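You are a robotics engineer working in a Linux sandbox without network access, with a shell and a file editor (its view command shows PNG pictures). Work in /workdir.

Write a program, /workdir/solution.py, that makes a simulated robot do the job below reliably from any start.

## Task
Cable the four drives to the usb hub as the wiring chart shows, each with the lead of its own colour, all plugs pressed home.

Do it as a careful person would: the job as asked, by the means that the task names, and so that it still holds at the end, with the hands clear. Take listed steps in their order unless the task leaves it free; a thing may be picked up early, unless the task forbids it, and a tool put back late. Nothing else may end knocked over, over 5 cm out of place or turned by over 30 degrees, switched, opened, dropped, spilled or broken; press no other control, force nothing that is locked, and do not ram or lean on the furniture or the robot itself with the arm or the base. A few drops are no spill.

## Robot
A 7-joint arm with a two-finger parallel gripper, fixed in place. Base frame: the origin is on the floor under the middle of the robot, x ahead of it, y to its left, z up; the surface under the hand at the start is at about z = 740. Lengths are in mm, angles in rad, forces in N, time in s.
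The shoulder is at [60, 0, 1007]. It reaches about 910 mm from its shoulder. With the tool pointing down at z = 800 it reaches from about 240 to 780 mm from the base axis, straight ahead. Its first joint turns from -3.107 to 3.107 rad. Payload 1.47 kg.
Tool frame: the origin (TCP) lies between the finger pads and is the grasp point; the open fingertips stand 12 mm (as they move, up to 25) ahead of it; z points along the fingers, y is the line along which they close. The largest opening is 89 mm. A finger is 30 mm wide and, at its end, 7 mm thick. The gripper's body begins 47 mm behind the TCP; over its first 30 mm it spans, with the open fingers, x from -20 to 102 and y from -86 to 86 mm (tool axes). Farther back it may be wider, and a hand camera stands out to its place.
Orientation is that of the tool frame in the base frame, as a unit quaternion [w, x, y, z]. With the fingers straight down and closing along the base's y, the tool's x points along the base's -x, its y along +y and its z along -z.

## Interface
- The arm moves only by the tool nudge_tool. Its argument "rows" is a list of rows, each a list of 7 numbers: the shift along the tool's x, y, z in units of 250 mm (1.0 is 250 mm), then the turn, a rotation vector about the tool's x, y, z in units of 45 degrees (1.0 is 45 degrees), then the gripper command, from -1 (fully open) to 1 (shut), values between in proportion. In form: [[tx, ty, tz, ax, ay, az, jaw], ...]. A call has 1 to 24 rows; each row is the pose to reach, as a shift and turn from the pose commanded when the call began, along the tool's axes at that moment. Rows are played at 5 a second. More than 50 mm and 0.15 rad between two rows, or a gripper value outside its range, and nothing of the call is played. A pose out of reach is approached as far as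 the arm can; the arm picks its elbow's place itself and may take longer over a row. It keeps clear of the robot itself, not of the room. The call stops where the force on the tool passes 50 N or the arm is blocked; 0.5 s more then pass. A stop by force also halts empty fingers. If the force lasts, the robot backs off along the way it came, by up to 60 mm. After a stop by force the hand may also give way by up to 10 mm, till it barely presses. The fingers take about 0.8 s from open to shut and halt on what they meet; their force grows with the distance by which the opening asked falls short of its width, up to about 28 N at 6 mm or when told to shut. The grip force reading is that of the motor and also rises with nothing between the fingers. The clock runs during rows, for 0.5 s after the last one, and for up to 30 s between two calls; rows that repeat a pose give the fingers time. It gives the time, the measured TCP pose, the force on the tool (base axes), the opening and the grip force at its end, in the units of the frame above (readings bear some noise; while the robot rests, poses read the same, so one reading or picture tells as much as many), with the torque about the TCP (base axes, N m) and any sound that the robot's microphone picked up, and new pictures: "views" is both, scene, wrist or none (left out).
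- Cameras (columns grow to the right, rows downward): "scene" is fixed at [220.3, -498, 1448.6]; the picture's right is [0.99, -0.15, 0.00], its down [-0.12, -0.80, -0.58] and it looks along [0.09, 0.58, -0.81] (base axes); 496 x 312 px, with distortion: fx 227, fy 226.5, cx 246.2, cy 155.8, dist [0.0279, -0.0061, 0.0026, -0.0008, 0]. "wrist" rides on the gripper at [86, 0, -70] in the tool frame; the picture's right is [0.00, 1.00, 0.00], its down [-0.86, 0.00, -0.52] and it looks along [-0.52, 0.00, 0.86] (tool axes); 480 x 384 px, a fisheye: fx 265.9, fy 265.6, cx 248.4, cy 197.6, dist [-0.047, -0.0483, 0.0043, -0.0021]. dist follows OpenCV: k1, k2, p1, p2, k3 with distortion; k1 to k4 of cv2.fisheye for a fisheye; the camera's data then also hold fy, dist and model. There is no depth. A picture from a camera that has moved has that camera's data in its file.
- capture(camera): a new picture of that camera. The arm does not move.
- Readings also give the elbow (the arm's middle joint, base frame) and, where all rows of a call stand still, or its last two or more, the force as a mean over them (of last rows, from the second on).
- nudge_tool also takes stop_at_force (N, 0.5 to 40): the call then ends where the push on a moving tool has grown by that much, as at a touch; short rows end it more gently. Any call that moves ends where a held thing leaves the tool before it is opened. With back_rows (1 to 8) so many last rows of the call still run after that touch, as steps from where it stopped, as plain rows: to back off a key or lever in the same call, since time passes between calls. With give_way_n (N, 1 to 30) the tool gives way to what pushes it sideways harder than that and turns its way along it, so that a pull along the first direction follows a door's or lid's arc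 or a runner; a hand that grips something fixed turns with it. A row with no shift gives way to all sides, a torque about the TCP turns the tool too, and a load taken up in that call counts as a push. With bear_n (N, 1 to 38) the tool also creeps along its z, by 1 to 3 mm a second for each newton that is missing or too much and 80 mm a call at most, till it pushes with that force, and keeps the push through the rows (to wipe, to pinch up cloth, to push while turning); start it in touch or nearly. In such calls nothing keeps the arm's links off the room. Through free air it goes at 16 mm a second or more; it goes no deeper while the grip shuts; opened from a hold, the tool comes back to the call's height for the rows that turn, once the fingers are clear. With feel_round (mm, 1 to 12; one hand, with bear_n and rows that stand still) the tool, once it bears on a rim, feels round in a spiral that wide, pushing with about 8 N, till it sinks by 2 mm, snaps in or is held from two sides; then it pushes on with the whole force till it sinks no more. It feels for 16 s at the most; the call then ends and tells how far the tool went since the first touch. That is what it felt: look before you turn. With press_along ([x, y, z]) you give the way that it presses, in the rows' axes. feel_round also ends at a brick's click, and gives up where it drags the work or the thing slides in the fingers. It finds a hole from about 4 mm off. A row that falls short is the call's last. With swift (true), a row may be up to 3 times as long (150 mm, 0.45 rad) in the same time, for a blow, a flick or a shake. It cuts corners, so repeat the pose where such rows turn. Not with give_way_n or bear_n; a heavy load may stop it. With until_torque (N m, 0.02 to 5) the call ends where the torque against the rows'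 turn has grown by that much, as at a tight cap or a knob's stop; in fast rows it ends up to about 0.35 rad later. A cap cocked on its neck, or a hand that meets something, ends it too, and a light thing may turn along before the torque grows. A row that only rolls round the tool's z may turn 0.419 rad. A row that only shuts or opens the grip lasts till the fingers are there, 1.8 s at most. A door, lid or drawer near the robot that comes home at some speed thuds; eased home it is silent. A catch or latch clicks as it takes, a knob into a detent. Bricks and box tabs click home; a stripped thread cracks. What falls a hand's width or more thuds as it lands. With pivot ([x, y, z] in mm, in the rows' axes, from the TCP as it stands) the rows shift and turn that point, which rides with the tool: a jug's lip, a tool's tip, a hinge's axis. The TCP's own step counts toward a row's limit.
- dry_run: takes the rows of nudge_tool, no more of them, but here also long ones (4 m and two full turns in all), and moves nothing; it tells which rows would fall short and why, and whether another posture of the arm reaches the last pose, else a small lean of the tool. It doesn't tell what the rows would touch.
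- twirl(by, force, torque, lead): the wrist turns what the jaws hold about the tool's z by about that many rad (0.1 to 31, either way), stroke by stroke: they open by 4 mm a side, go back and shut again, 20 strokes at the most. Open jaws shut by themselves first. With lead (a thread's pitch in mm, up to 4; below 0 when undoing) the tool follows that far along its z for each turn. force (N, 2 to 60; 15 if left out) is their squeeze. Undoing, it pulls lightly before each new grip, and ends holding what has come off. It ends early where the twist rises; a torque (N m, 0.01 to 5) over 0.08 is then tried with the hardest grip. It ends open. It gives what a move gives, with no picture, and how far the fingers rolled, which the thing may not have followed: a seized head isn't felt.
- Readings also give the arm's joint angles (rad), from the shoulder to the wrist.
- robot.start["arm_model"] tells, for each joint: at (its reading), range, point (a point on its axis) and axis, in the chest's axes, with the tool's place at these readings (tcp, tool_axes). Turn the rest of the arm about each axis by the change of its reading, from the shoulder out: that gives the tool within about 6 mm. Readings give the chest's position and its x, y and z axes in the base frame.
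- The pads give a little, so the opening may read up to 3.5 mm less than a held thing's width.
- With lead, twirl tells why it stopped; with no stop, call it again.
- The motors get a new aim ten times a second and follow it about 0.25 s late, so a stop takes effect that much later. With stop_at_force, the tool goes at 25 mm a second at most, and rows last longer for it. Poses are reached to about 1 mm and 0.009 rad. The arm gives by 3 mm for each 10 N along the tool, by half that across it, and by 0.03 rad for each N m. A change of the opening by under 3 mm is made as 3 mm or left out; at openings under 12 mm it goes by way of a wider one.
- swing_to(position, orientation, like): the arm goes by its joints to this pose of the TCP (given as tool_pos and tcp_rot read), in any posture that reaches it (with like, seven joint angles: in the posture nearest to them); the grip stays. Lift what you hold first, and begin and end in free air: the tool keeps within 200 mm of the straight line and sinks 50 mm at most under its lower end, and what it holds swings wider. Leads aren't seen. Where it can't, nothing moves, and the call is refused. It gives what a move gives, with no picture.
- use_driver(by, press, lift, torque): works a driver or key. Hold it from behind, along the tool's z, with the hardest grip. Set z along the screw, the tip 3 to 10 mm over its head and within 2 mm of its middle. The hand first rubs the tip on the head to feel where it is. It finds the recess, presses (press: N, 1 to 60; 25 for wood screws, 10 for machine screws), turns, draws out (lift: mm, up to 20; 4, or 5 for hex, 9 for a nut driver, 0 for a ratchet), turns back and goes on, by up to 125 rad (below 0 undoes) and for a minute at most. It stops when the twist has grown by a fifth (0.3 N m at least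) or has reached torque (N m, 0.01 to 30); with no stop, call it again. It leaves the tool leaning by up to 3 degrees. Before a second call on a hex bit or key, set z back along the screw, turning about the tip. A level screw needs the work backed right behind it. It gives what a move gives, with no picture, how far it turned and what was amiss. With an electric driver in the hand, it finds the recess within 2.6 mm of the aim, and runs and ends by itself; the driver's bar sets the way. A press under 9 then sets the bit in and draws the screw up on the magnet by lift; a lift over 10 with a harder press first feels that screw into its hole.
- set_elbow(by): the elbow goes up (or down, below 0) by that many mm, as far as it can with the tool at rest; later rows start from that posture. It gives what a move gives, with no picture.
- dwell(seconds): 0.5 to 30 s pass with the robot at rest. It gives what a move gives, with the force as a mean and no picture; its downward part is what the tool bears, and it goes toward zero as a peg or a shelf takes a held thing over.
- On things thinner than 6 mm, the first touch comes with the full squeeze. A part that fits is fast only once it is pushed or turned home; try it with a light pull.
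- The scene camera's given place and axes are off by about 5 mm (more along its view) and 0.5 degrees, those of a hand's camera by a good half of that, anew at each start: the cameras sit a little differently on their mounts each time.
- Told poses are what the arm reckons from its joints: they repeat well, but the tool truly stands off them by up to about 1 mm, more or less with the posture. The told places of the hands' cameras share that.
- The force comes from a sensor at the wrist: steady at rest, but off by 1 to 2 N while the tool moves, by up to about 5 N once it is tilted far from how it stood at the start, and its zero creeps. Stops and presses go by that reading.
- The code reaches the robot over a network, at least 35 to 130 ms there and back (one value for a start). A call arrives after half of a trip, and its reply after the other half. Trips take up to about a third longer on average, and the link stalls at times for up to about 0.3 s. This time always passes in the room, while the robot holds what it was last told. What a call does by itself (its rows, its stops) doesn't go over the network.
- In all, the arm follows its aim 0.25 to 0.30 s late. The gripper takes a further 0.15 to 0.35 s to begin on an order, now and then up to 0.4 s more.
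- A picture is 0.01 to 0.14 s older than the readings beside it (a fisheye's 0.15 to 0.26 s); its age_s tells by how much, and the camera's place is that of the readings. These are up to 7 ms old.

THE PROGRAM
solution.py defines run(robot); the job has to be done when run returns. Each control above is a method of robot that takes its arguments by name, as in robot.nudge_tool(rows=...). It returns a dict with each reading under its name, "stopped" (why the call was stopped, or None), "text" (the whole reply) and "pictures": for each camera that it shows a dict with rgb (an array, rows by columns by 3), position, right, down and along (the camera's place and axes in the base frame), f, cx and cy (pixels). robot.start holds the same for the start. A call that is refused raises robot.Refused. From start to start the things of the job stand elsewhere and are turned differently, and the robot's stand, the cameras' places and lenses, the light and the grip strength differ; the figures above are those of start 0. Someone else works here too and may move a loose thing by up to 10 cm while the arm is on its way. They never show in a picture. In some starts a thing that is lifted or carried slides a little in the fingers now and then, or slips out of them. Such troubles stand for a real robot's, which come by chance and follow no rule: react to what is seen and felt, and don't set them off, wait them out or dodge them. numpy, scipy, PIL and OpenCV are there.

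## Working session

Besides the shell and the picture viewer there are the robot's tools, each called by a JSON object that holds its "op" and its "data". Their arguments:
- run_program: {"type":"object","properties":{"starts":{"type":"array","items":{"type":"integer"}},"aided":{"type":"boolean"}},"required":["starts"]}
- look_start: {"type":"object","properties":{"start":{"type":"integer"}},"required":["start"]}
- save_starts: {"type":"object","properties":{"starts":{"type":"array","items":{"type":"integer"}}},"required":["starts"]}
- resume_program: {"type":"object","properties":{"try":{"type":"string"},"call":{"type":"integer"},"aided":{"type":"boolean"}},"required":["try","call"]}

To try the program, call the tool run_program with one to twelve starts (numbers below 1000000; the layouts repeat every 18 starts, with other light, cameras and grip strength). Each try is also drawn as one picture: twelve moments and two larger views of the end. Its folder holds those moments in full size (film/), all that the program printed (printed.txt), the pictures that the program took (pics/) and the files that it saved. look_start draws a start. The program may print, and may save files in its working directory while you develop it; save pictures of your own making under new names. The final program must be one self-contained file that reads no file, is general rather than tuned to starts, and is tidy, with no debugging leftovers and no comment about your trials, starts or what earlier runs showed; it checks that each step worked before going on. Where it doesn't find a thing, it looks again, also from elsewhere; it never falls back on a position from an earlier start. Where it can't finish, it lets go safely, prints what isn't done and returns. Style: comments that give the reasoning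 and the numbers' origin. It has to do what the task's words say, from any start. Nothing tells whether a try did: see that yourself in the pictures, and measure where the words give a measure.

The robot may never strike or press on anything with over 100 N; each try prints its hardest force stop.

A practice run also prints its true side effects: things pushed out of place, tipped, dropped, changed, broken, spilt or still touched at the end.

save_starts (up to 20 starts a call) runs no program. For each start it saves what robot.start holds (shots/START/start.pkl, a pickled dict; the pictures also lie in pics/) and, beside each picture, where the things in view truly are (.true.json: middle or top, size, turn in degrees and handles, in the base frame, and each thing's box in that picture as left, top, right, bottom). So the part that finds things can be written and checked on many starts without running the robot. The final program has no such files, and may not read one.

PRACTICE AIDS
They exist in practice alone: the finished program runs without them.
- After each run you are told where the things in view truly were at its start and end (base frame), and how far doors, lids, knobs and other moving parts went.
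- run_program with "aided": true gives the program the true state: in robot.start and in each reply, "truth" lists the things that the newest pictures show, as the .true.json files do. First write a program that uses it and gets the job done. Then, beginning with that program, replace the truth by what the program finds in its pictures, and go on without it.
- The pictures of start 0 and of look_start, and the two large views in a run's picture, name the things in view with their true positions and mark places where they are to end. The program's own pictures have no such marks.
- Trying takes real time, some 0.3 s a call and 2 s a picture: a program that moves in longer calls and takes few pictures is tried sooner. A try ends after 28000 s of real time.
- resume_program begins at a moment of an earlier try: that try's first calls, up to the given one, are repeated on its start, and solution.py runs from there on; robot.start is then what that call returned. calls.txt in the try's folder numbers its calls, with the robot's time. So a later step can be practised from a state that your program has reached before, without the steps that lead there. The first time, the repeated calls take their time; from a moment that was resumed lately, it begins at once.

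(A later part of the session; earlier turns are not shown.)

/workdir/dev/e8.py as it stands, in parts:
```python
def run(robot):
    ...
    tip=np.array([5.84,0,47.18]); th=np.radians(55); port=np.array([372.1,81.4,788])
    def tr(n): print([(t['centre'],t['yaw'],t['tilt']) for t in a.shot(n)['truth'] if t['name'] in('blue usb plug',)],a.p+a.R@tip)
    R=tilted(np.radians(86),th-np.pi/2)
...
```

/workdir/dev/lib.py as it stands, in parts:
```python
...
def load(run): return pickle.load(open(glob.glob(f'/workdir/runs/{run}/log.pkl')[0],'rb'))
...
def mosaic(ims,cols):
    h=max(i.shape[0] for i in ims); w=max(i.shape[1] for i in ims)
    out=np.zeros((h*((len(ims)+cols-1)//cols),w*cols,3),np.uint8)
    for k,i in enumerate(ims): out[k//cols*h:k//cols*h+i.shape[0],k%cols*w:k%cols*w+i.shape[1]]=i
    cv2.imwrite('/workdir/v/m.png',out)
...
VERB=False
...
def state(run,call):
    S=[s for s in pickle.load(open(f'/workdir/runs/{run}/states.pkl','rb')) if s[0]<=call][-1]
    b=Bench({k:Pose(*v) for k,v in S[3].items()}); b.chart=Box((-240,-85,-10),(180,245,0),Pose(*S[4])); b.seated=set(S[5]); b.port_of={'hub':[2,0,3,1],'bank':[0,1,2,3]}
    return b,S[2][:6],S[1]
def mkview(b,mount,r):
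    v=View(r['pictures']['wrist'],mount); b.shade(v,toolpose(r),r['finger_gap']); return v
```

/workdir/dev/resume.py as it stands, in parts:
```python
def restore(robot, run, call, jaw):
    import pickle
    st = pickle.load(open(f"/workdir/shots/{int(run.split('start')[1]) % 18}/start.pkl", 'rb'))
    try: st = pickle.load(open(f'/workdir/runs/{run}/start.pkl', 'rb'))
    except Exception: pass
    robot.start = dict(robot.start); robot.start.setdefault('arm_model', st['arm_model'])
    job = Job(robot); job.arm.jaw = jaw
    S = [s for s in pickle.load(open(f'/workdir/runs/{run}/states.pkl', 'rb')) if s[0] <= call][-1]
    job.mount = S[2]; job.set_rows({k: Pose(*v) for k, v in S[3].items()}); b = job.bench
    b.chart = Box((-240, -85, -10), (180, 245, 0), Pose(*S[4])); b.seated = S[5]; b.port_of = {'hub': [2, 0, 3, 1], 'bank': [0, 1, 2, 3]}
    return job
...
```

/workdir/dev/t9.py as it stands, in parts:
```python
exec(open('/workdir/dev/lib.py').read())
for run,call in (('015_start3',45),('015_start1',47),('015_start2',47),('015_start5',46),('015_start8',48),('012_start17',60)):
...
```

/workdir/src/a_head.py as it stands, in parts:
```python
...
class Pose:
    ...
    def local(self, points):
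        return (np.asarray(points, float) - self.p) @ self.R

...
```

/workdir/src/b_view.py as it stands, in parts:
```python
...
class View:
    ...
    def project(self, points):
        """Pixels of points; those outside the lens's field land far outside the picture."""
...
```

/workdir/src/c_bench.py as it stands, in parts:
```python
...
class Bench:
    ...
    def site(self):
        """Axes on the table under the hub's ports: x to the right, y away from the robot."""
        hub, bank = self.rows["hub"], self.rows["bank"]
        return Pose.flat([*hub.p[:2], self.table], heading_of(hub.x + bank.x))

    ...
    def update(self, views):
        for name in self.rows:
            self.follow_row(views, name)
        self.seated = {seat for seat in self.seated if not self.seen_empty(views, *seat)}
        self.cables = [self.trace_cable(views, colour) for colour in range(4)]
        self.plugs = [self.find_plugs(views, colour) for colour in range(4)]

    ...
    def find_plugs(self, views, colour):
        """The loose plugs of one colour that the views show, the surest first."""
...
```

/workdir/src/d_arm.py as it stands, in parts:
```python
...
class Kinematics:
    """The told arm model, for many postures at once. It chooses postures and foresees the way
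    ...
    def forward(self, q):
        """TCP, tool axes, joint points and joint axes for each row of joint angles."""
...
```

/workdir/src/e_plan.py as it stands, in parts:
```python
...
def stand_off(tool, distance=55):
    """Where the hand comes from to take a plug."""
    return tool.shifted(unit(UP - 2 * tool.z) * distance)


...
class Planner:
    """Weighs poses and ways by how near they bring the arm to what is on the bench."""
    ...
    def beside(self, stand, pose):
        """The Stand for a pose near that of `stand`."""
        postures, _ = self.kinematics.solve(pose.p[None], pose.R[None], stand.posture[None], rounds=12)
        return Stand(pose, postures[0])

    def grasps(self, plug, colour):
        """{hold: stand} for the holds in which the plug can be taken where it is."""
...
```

View /workdir/v/m.png

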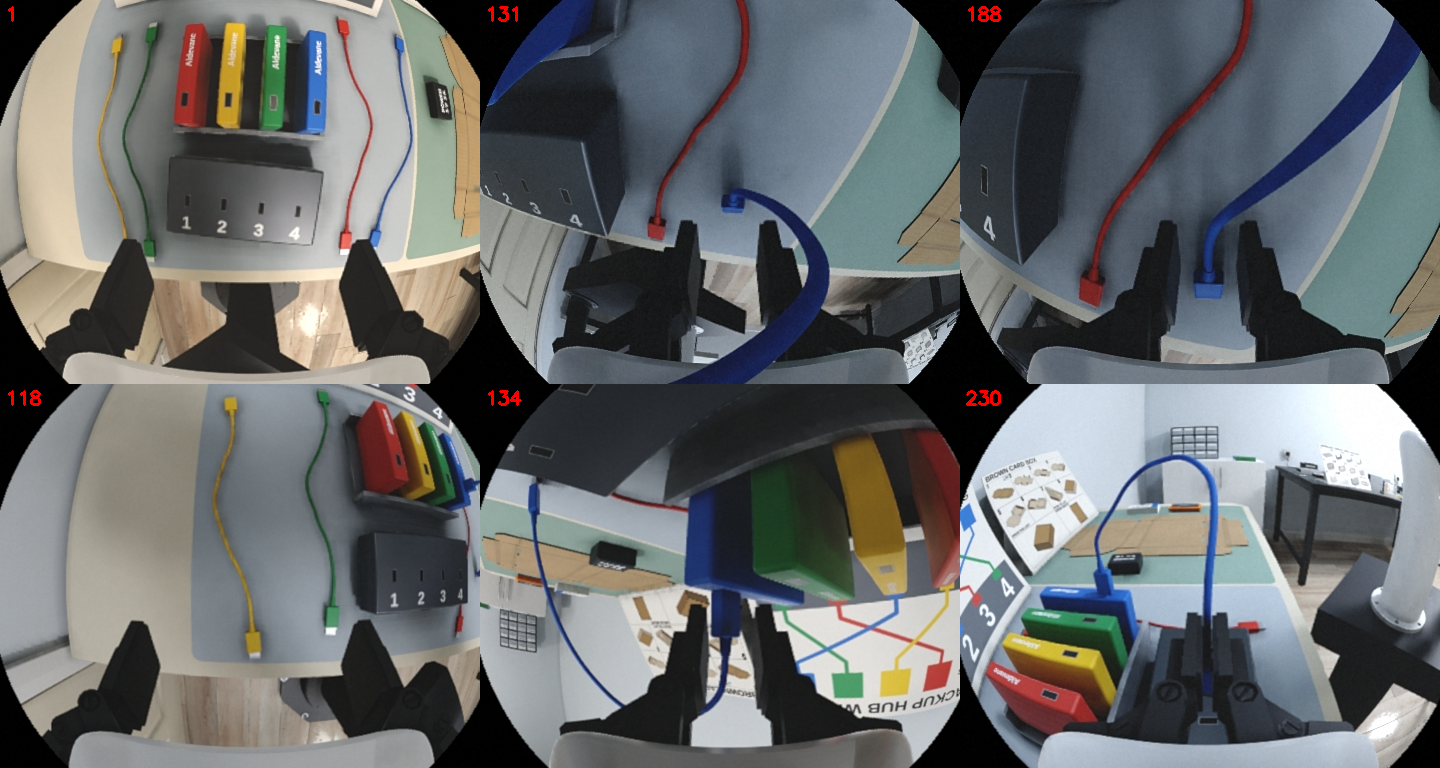

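```bash
cd /workdir && python3 - <<'E'
exec(open('/workdir/dev/lib.py').read())
for run,call in (('019_start8',259),('019_start2',152),('019_start3',261)):
    L=load(run); b,mount,k=state(run,call); V=[mkview(b,mount,r) for n,r in L[k-6:k]]; b.update(V)
    K=Kinematics(pickle.load(open(f'/workdir/runs/{run}/start.pkl','rb'))); P=Planner(K,b)
    p=max(b.plugs[1],key=lambda p:b.site.local(p.p)[1])
    for h,s in P.grasps(p,1).items():
        if h.by_neck: o=P.beside(s,stand_off(s.pose)); print(run,h,round(s.cost,1),s.posture,o.posture,K.forward(o.posture[None])[2][0,[3,5]].round().tolist())
run,call='019_start2',120
L=load(run); b,mount,k=state(run,call); V=[mkview(b,mount,r) for n,r in L[k-6:k]]; VERB=True; b.find_plugs(V,3)
t=np.array([t['centre'] for n,r in L[k-6:k] for t in r['truth'] if t['name']=='blue usb plug' and t['centre'][2]<800][0]); print(b.site.local(t))
ims=[]
for v in V:
    u,w=v.project(t); cut=lambda im: cv2.resize(cv2.getRectSubPix(im,(60,60),(float(u),float(w))),(240,240),interpolation=cv2.INTER_NEAREST)
    if u>0: ims.append(np.vstack([cut(np.ascontiguousarray(v.rgb[:,:,::-1])),cut(np.uint8(np.dstack([v.paint[...,3],v.alike[...,3]*.5,v.cable[...,3]])*255))]))
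mosaic(ims,6)
E
sed -n '261,267p' runs/019_start3/calls.txt; awk '$1>=262 && $1<=267' runs/019_start3/trace.txt | sed -E 's/ [FT]=\[[^]]*\]//g'
```

```text
019_start8 N45/4a0 0.3 [ 1.7  1.1 -0.6  1.4 -0.5  0.3  1.4] [ 1.8  0.9 -0.6  1.6 -0.5  0.3  1.4] [[28.0, 258.0, 1153.0], [166.0, 531.0, 981.0]]
019_start8 N52/4a0 0.4 [ 1.9  1.2 -0.8  1.5 -0.5  0.2  1.6] [ 2.   1.  -0.8  1.6 -0.5  0.2  1.6] [[-11.0, 260.0, 1133.0], [154.0, 521.0, 964.0]]
019_start8 N58/4a0 0.6 [ 2.   1.2 -0.9  1.5 -0.6  0.1  1.8] [ 2.1  1.1 -1.   1.7 -0.6  0.1  1.7] [[-42.0, 261.0, 1107.0], [143.0, 515.0, 951.0]]
019_start2 N45/4a0 0.3 [ 2.   1.  -0.7  1.7 -0.3  0.   1.2] [ 2.2  0.9 -0.8  1.8 -0.3  0.   1.1] [[-48.0, 226.0, 1168.0], [70.0, 488.0, 968.0]]
019_start2 N52/4a0 0.5 [ 2.2  1.2 -0.9  1.7 -0.1 -0.1  1.2] [ 2.3  1.  -0.9  1.9 -0.1 -0.1  1.2] [[-93.0, 221.0, 1135.0], [59.0, 471.0, 941.0]]
019_start2 N58/4a0 1.1 [ 2.3  1.3 -1.   1.8 -0.1 -0.2  1.3] [ 2.4  1.2 -1.   1.9 -0.  -0.2  1.2] [[-125.0, 214.0, 1098.0], [51.0, 459.0, 919.0]]
019_start3 N45/4a0 0.2 [ 1.6  0.9 -0.5  1.8  0.  -0.2  0.5] [ 1.7  0.8 -0.5  1.9  0.  -0.2  0.5] [[63.0, 238.0, 1186.0], [225.0, 434.0, 944.0]]
019_start3 N52/4a0 0.2 [ 1.7  1.  -0.5  1.8  0.2 -0.4  0.5] [ 1.7  0.8 -0.6  2.   0.2 -0.4  0.4] [[45.0, 249.0, 1170.0], [206.0, 422.0, 910.0]]
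  plug? blue [172.5   9.9  22.1] [0.35, 0.52, 0.77, 0.78]
  plug? blue [ 51.5 110.6 114.5] [0.47, 0.81, 0.6]
  plug? blue [ 79.  -18.2   5. ] [0.0]
[173.1   9.5  20.9]
261 342.8 s capture
262 352.2 s nudge_tool
263 353.3 s swing_to
264 354.5 s swing_to
265 355.7 s swing_to
266 357.0 s swing_to
267 357.1 s capture
262 nudge t=352.2 p=[279.9, 363.7, 1016.9] gap=28.1 q=[0.9, -0.5, 0.1, 2.6, -0.2, 0.6, 0.5]  
263 swing t=353.3 p=[295.0, 427.6, 966.2] gap=28.1 q=[1.1, -0.2, -0.0, 2.5, -0.1, 0.3, 0.4]  
264 swing t=354.5 p=[311.9, 491.9, 914.0] gap=28.1 q=[1.3, 0.1, -0.2, 2.4, 0.0, 0.1, 0.4]  
265 swing t=355.7 p=[326.3, 556.1, 864.3] gap=28.1 q=[1.6, 0.4, -0.5, 2.2, 0.1, -0.1, 0.4]  
266 swing t=357.0 p=[341.3, 619.8, 813.5] gap=28.1 q=[1.7, 0.8, -0.6, 2.0, 0.2, -0.4, 0.4]  
```

View /workdir/v/m.png

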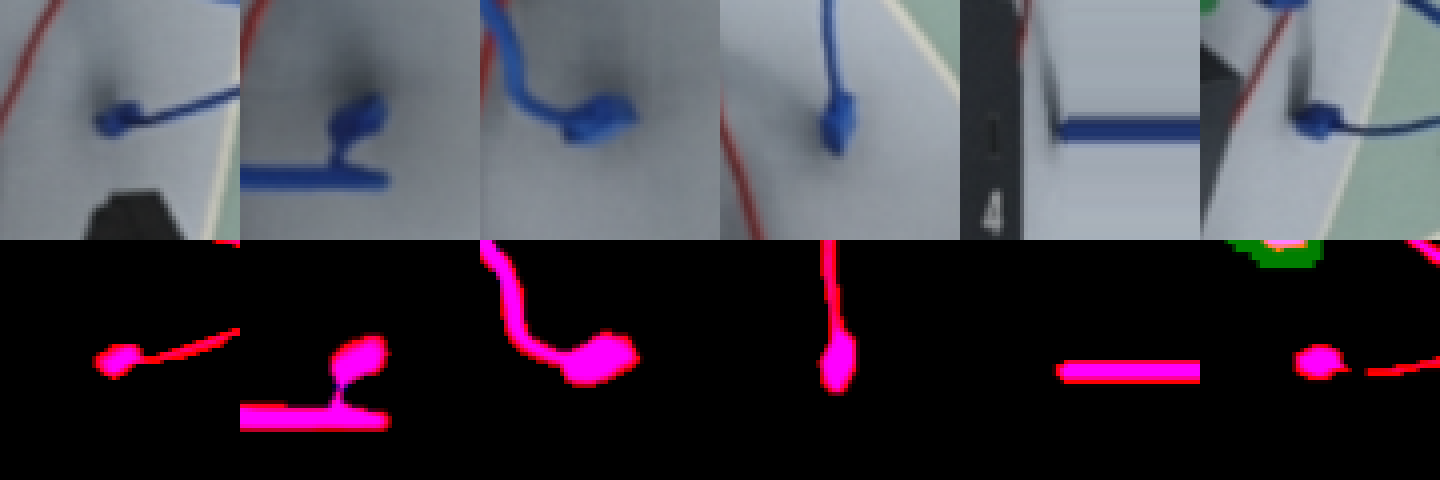

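```bash
cd /workdir && wc -l src/*.py && cat src/a_head.py src/b_view.py
```

```text
  152 src/a_head.py
  193 src/b_view.py
  369 src/c_bench.py
  158 src/d_arm.py
  235 src/e_plan.py
  346 src/f_job.py
 1453 total
"""Cable four drives to a USB hub as the wiring chart shows."""
import collections
import itertools

import cv2
import numpy as np
from scipy.optimize import least_squares
from scipy.spatial import cKDTree
from scipy.spatial.transform import Rotation
from scipy.special import erf

UP = np.array([0.0, 0.0, 1.0])
COLOURS = ("red", "yellow", "green", "blue")

# Sizes of the things (mm), measured in close pictures and by touch.
TABLE_Z = 740.0                             # as told; refined from the ports' height
HUB_SIZE = (176.0, 90.0, 48.0)
HUB_MIDDLE = 4.5                            # the hub's middle lies so far behind its ports
DRIVE_SIZE = (21.0, 112.0, 90.0)            # the height is that over the table
RACK_SIZE = (176.0, 124.0, 40.0)
BANK_MIDDLE = 32.3                          # the drives' middle lies so far behind their ports
PORT_X = np.array([-63.0, -21.0, 21.0, 63.0])   # same pitch on the hub and on the bank
DIGIT_Y, DIGIT_HEIGHT = -26.0, 14.5         # the numbers printed before the hub's ports
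SHELL, BODY, NECK = 9.0, 25.0, 10.0         # a plug's three stiff parts, from its tip
PLUG_LENGTH = SHELL + BODY + NECK
PLUG_WIDTH, PLUG_THICK, NECK_WIDTH = 16.0, 9.0, 6.0
# A plug's axes start at its tip: x is the way it points, y its width, z its thickness.
PLUG_MIDDLE = np.array([-SHELL - BODY / 2, 0.0, 0.0])
PLUG_TAIL = np.array([-PLUG_LENGTH, 0.0, 0.0])
CABLE_RADIUS = 2.0
CABLE_REACH = 215.0                         # of its 290 mm, what is left between two tight bends

# The hand, in tool axes.
FINGER_TIP, FINGER_HALF = 24.8, 15.0        # fingertips at small openings; half a finger's width
FULL_GAP = 89.0
GRASP_PLAY = 12.0                           # the fingers come down so much wider than the plug
TIP_CLEARANCE = 0.7                         # and shut so far over the table
CAMERA_AT = np.array([86.0, 0.0, -70.0])
GIVE = 0.7                                  # mm that the aim must go on for each N of push


class Trouble(Exception):
    """A step did not work; the text says what was seen or felt."""


# ---------------------------------------------------------------- geometry

def unit(v):
    v = np.asarray(v, float)
    return v / (np.linalg.norm(v, axis=-1, keepdims=True) + 1e-12)


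def turn(rotation_vector):
    return Rotation.from_rotvec(rotation_vector).as_matrix()


def level(heading):
    return np.array([np.cos(heading), np.sin(heading), 0.0])


def heading_of(v):
    return float(np.arctan2(v[1], v[0]))


def wrap(angle):
    return (angle + np.pi) % (2 * np.pi) - np.pi


def crossing(a, b, c, d):
    """Whether the lines a-b and c-d cross, seen from above."""
    return bool(np.cross(b - a, c - a)[2] * np.cross(b - a, d - a)[2] < 0 > np.cross(d - c, a - c)[2] * np.cross(d - c, b - c)[2])


def leaning(heading, lean):
    """Tool axes with the camera toward `heading`, the fingers `lean` degrees from down toward it."""
    ahead, a = level(heading), np.radians(lean)
    x, z = ahead * np.cos(a) + UP * np.sin(a), ahead * np.sin(a) - UP * np.cos(a)
    return np.column_stack([x, np.cross(z, x), z])


class Pose:
    """A place p and axes R (its columns x, y, z)."""

    def __init__(self, p, R):
        self.p, self.R = np.array(p, float), np.array(R, float)
        self.x, self.y, self.z = self.R.T

    @staticmethod
    def flat(p, heading):
        return Pose(p, np.column_stack([level(heading), level(heading + np.pi / 2), UP]))

    def at(self, local):
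        return np.asarray(local, float) @ self.R.T + self.p

    def local(self, points):
        return (np.asarray(points, float) - self.p) @ self.R

    def shifted(self, by):
        return Pose(self.p + by, self.R)

    def inverse(self):
        return Pose(-self.R.T @ self.p, self.R.T)

    def __matmul__(self, other):
        return Pose(self.at(other.p), self.R @ other.R)


class Box:
    """The space from `low` to `high` in the axes of `pose`."""

    def __init__(self, low, high, pose=Pose(np.zeros(3), np.eye(3))):
        self.low, self.high, self.pose = np.array(low, float), np.array(high, float), pose

    def distance(self, points):
        """Signed: below zero inside."""
        local = self.pose.local(points)
        out = np.maximum(self.low - local, local - self.high)
        most = np.maximum(np.maximum(out[..., 0], out[..., 1]), out[..., 2])
        out = np.maximum(out, 0)
        return np.sqrt(np.einsum("...i,...i", out, out)) + np.minimum(most, 0)

    def corners(self):
        return self.pose.at(list(itertools.product(*zip(self.low, self.high))))

    def range_from(self, eye, rays, grown):
        """How far each ray goes till it meets the box, made larger by `grown` (inf: it misses)."""
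        start, way = self.pose.local(eye), (rays @ self.pose.R).T + 1e-12
        a, b = (self.low - grown - start)[:, None] / way, (self.high + grown - start)[:, None] / way
        enter, leave = np.minimum(a, b).max(axis=0), np.maximum(a, b).min(axis=0)
        return np.where((enter < leave) & (enter > 0), enter, np.inf)


PLUG_BODY = Box((-SHELL - BODY, -PLUG_WIDTH / 2, -PLUG_THICK / 2), (-SHELL, PLUG_WIDTH / 2, PLUG_THICK / 2))
PLUG_CORNERS = np.vstack([PLUG_BODY.corners(), Box((-SHELL, -6, -2.25), (0, 6, 2.25)).corners()])


def hand_balls(gap):
    """The hand as balls (x, y, z, radius) in tool axes; the first FINGER_BALLS are the fingers."""
    def pair(xs, y, zs, radius):
        return [(x, side * y, z, radius) for x in xs for z in zs for side in (-1, 1)]

    return np.array(pair((-11.5, -4, 4, 11.5), gap / 2 + 3.5, (21.3, 13), 3.5)
                    + pair((-9, 0, 9), gap / 2 + 6, (2, -9), 6.5)
                    + pair((-7, 7), gap / 2 + 12, (-21,), 11) + pair((-6, 6), gap / 2 + 26, (-38,), 12)   # knuckles
                    + pair((-12, 12), 46, (-55,), 8) + pair((0,), 14, (-67,), 21) + pair((0,), 40, (-67,), 21)
                    + pair((0,), 24, (-110,), 38) + [(0, 0, z, 43) for z in (-155, -200, -245)]          # wrist
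                    + pair((86,), 10, (-72,), 21) + [(65, 0, -110, 16)])                                 # camera


FINGER_BALLS = 28


# ---------------------------------------------------------------- pictures

class View:
    """One picture with its camera. `mount` corrects the told camera: a shift (mm) and a turn
    (mrad) in its own axes."""

    def __init__(self, picture, mount=np.zeros(6)):
        self.rgb = np.asarray(picture["rgb"])
        self.told = Pose(picture["position"], np.column_stack([picture[k] for k in ("right", "down", "along")]))
        self.focal = np.array([picture["f"], picture.get("fy", picture["f"])])
        self.centre = np.array([picture["cx"], picture["cy"]])
        self.dist = np.array(picture.get("dist", np.zeros(5)), float)
        self.fisheye = picture.get("model") == "fisheye"
        self.grey = self.rgb.astype(np.float32) @ np.float32([0.30, 0.59, 0.11])
        self.paint, self.cable = colour_maps(self.rgb)
        self.depth = self.alike = None              # see Bench.shade
        self.remount(mount)

    def remount(self, mount):
        self.pose = self.told @ Pose(mount[:3], turn(mount[3:] / 1000))

    def _radius(self, angle):
        return angle * np.polyval([*self.dist[3::-1], 1.0], angle * angle)

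    def project(self, points):
        """Pixels of points; those outside the lens's field land far outside the picture."""
        x, y, z = np.moveaxis(self.pose.local(points), -1, 0)
        side = np.hypot(x, y) + 1e-9
        angle = np.arctan2(side, z)
        if self.fisheye:
            gain = self._radius(angle) / side
            u, v = x * gain, y * gain
        else:
            k1, k2, p1, p2, k3 = self.dist
            x, y = x / np.maximum(z, 1), y / np.maximum(z, 1)
            r2 = x * x + y * y
            gain = 1 + r2 * (k1 + r2 * (k2 + r2 * k3))
            u = x * gain + 2 * p1 * x * y + p2 * (r2 + 2 * x * x)
            v = y * gain + 2 * p2 * x * y + p1 * (r2 + 2 * y * y)
        pixels = np.stack([u, v], axis=-1) * self.focal + self.centre
        return np.where((angle < 1.05)[..., None], pixels, -1000.0)    # the fisheye's rim

    def rays(self, pixels):
        """Directions of the hand camera's pixels."""
        flat = (np.asarray(pixels, float) - self.centre) / self.focal
        angles = np.linspace(0, 1.25, 500)
        angle = np.interp(np.linalg.norm(flat, axis=-1), self._radius(angles), angles)[..., None]
        return np.concatenate([unit(flat) * np.sin(angle), np.cos(angle)], axis=-1) @ self.pose.R.T

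    def lookup(self, points):
        """Row and column of each point, and whether the camera has a free sight of it."""
        pixels = np.rint(self.project(points)).astype(int)
        inside = np.clip(pixels, 0, np.array(self.grey.shape[::-1]) - 1)
        row, column = inside[..., 1], inside[..., 0]
        nearer = np.linalg.norm(points - self.pose.p, axis=-1) < self.depth[row, column]
        return row, column, nearer & (pixels == inside).all(axis=-1)

    def pixel_size(self, point):
        return np.linalg.norm(point - self.pose.p) / self.focal[0]

    def flatten(self, image, plane, half_x, half_y, step):
        """`image` as it lies on the x-y plane of `plane`: columns along x, rows along y."""
        x, y = np.meshgrid(ticks(half_x, step), ticks(half_y, step))
        pixels = self.project(plane.at(np.stack([x, y, 0 * x], axis=-1))).astype(np.float32)
        return cv2.remap(image, pixels[..., 0], pixels[..., 1], cv2.INTER_LINEAR)


def ticks(half, step):
    n = int(round(half / step))
    return np.arange(-n, n + 1) * step


def colour_maps(rgb):
    """Two maps for each of COLOURS: how surely a pixel has that paint (0 to 1), and whether it may
    be cable. Both go by ratios of channels, which do not change in shade."""
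    image = rgb.astype(np.float32) + 4              # keeps the grain of black things colourless
    lit = image[::3, ::3][image[::3, ::3].min(axis=2) > 70]
    if len(lit):                                    # most of the room is grey: take out the cast
        image /= np.median(lit / lit.mean(axis=1, keepdims=True), axis=0) ** 0.7
    image = cv2.GaussianBlur(image, (0, 0), 0.5)
    glare = np.clip(image.max(axis=2) - 135, 0, 0.6 * image.min(axis=2))       # white light off a glossy face
    r, g, b = np.moveaxis(np.log(image - glare[..., None]), -1, 0)
    # Each bound lies midway between the plugs and the likest other thing (mat, card, floor).
    margins = (np.minimum(r - g - 0.55, r - b - 0.45),
               np.minimum(np.minimum(r, g) - b - 0.60, 2 * (0.45 - np.abs(r - g - 0.1))),
               np.minimum(g - r - 0.50, 2 * (g - b - 0.05)),
               np.minimum(b - r - 0.75, 2 * (b - g - 0.15)))
    paint = np.clip(0.5 + np.stack(margins, axis=-1) / 0.5, 0, 1).astype(np.float32)
    # A cable is so thin that blur pales it: it counts where it is more tinted than its surroundings.
    tint = (r - (g + b) / 2) + 0.866j * (g - b)
    around = [cv2.medianBlur(np.uint8(np.clip(128 + 100 * part, 0, 255)), 21) / 100 - 1.28
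              for part in (tint.real, tint.imag)]
    extra = tint - around[0] - 1j * around[1]
    cable = []
    for hue in np.radians([0, 50, 140, 215]):
        own, added = tint * np.exp(-1j * hue), extra * np.exp(-1j * hue)
        cable.append((own.real > 0.15) & (added.real > 0.22) & (np.abs(np.angle(added)) < 0.43))
    return paint, (np.stack(cable, axis=-1) & (rgb.max(axis=2) > 35)[..., None]) | (paint > 0.5)


def peak(score, step):
    """The best value of a map and its place from the map's middle, between the samples."""
    row, column = np.unravel_index(np.argmax(score), score.shape)
    place = []
    for line, i in ((score[row], column), (score[:, column], row)):
        between = 0.0
        if 0 < i < len(line) - 1:
            between = 0.5 * (line[i - 1] - line[i + 1]) / (line[i - 1] - 2 * line[i] + line[i + 1] - 1e-9)
        place.append((i + between - (len(line) - 1) / 2) * step)
    return float(score[row, column]), np.array([*place, 0.0])


def best_turn(guess, degrees, score_map, step):
    """Search a pattern on the level plane `guess`, turned by each of `degrees`: (score, pose)."""
    found = []
    for angle in degrees:
        plane = Pose(guess.p, turn(UP * np.radians(angle)) @ guess.R)
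        score, place = peak(score_map(plane), step)
        found.append((score, Pose(plane.at(place), plane.R)))
    return max(found, key=lambda f: f[0])


def find_bank(view, guess, reach, degrees):
    """Four bars side by side, one of each colour. The pose is that of their row of ports."""
    step = 3.0

    def score_map(plane):
        bars = cv2.blur(view.flatten(view.paint, plane, reach + 80, reach + 60, step),
                        (int(DRIVE_SIZE[0] / step), int(DRIVE_SIZE[1] / step)))
        slots = np.max([np.roll(bars, -int(x / step), axis=1) for x in PORT_X], axis=0)
        return slots.prod(axis=2) ** 0.25

    score, middle = best_turn(guess.shifted(guess.y * BANK_MIDDLE), degrees, score_map, step)
    return score, middle.shifted(-middle.y * BANK_MIDDLE)


def digit_picture(digit, height, step, half_x, half_y):
    """A white digit on black, laid out as View.flatten gives it."""
    fine = 4
    size = (len(ticks(half_x, step)), len(ticks(half_y, step)))
    sheet = np.zeros((300, 300), np.uint8)
    cv2.putText(sheet, str(digit), (60, 240), cv2.FONT_HERSHEY_SIMPLEX, 8, 255, 32)
    x, y, w, h = cv2.boundingRect(sheet)
    scale = fine * height / step / h
    warp = [[scale, 0, fine * size[0] / 2 - scale * (x + w / 2)], [0, -scale, fine * size[1] / 2 + scale * (y + h / 2)]]
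    large = cv2.warpAffine(sheet, np.array(warp), (fine * size[0], fine * size[1]))
    return cv2.GaussianBlur(cv2.resize(large, size, interpolation=cv2.INTER_AREA).astype(np.float32), (0, 0), 1.0)


def find_hub(view, guess, reach, degrees):
    """The numbers 1 to 4 in a row. The pose is that of the row of ports, x from 1 to 4."""
    step = 1.0
    pattern = np.hstack([digit_picture(d, DIGIT_HEIGHT, step, 21, 12)[:, :-1] for d in (1, 2, 3, 4)])[:, 9:-8]
    plain = view.grey * (1 - 0.6 * view.paint.max(axis=2))      # bright leads are no digits

    def score_map(plane):
        flat = cv2.GaussianBlur(view.flatten(plain, plane, reach + 75, reach + 12, step), (0, 0), 0.7)
        return cv2.matchTemplate(flat, pattern, cv2.TM_CCOEFF_NORMED)

    score, digits = best_turn(guess.shifted(guess.y * DIGIT_Y), degrees, score_map, step)
    return score, digits.shifted(-digits.y * DIGIT_Y)


def port_map(view, plane, reach, step):
    """How well a port explains the picture round each place within `reach` (0 to 1). A port is a
    13 x 5.5 mm slot in a thin rim; either may glint or be dark, so both brightnesses are free."""
    half_x, half_y = 6.0, 10.0
    x, y = np.meshgrid(ticks(half_x, step), ticks(half_y, step))
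    blur = 1.3 * view.pixel_size(plane.p)

    def patch(a, b):
        return (erf((a - x) / blur) + erf((a + x) / blur)) * (erf((b - y) / blur) + erf((b + y) / blur))

    shapes = np.stack([1 + 0 * x, x, y, patch(2.75, 6.5), patch(3.5, 7.25)], axis=-1)
    basis = np.linalg.qr(shapes.reshape(-1, 5))[0].T.reshape(5, *x.shape).astype(np.float32)
    flat = view.flatten(view.grey, plane, half_x + reach, half_y + reach, step)
    flat -= flat.mean()
    parts = [cv2.matchTemplate(flat, b, cv2.TM_CCORR) ** 2 for b in basis]
    whole = cv2.matchTemplate(flat * flat, np.ones_like(basis[0]), cv2.TM_CCORR) - sum(parts[:3])
    return (parts[3] + parts[4]) / (np.maximum(whole, 0) + 2.0 * x.size)     # the sum is for the grain


def port_pose(row, index):
    return row.shifted(row.x * PORT_X[index])


def find_ports(view, guess, indices, reach, degrees):
    """The pose of a row of ports from those of them that are named."""
    step = 0.5
    return best_turn(guess, degrees, lambda plane: np.mean(
        [port_map(view, port_pose(plane, i), reach, step) for i in indices], axis=0), step)
```

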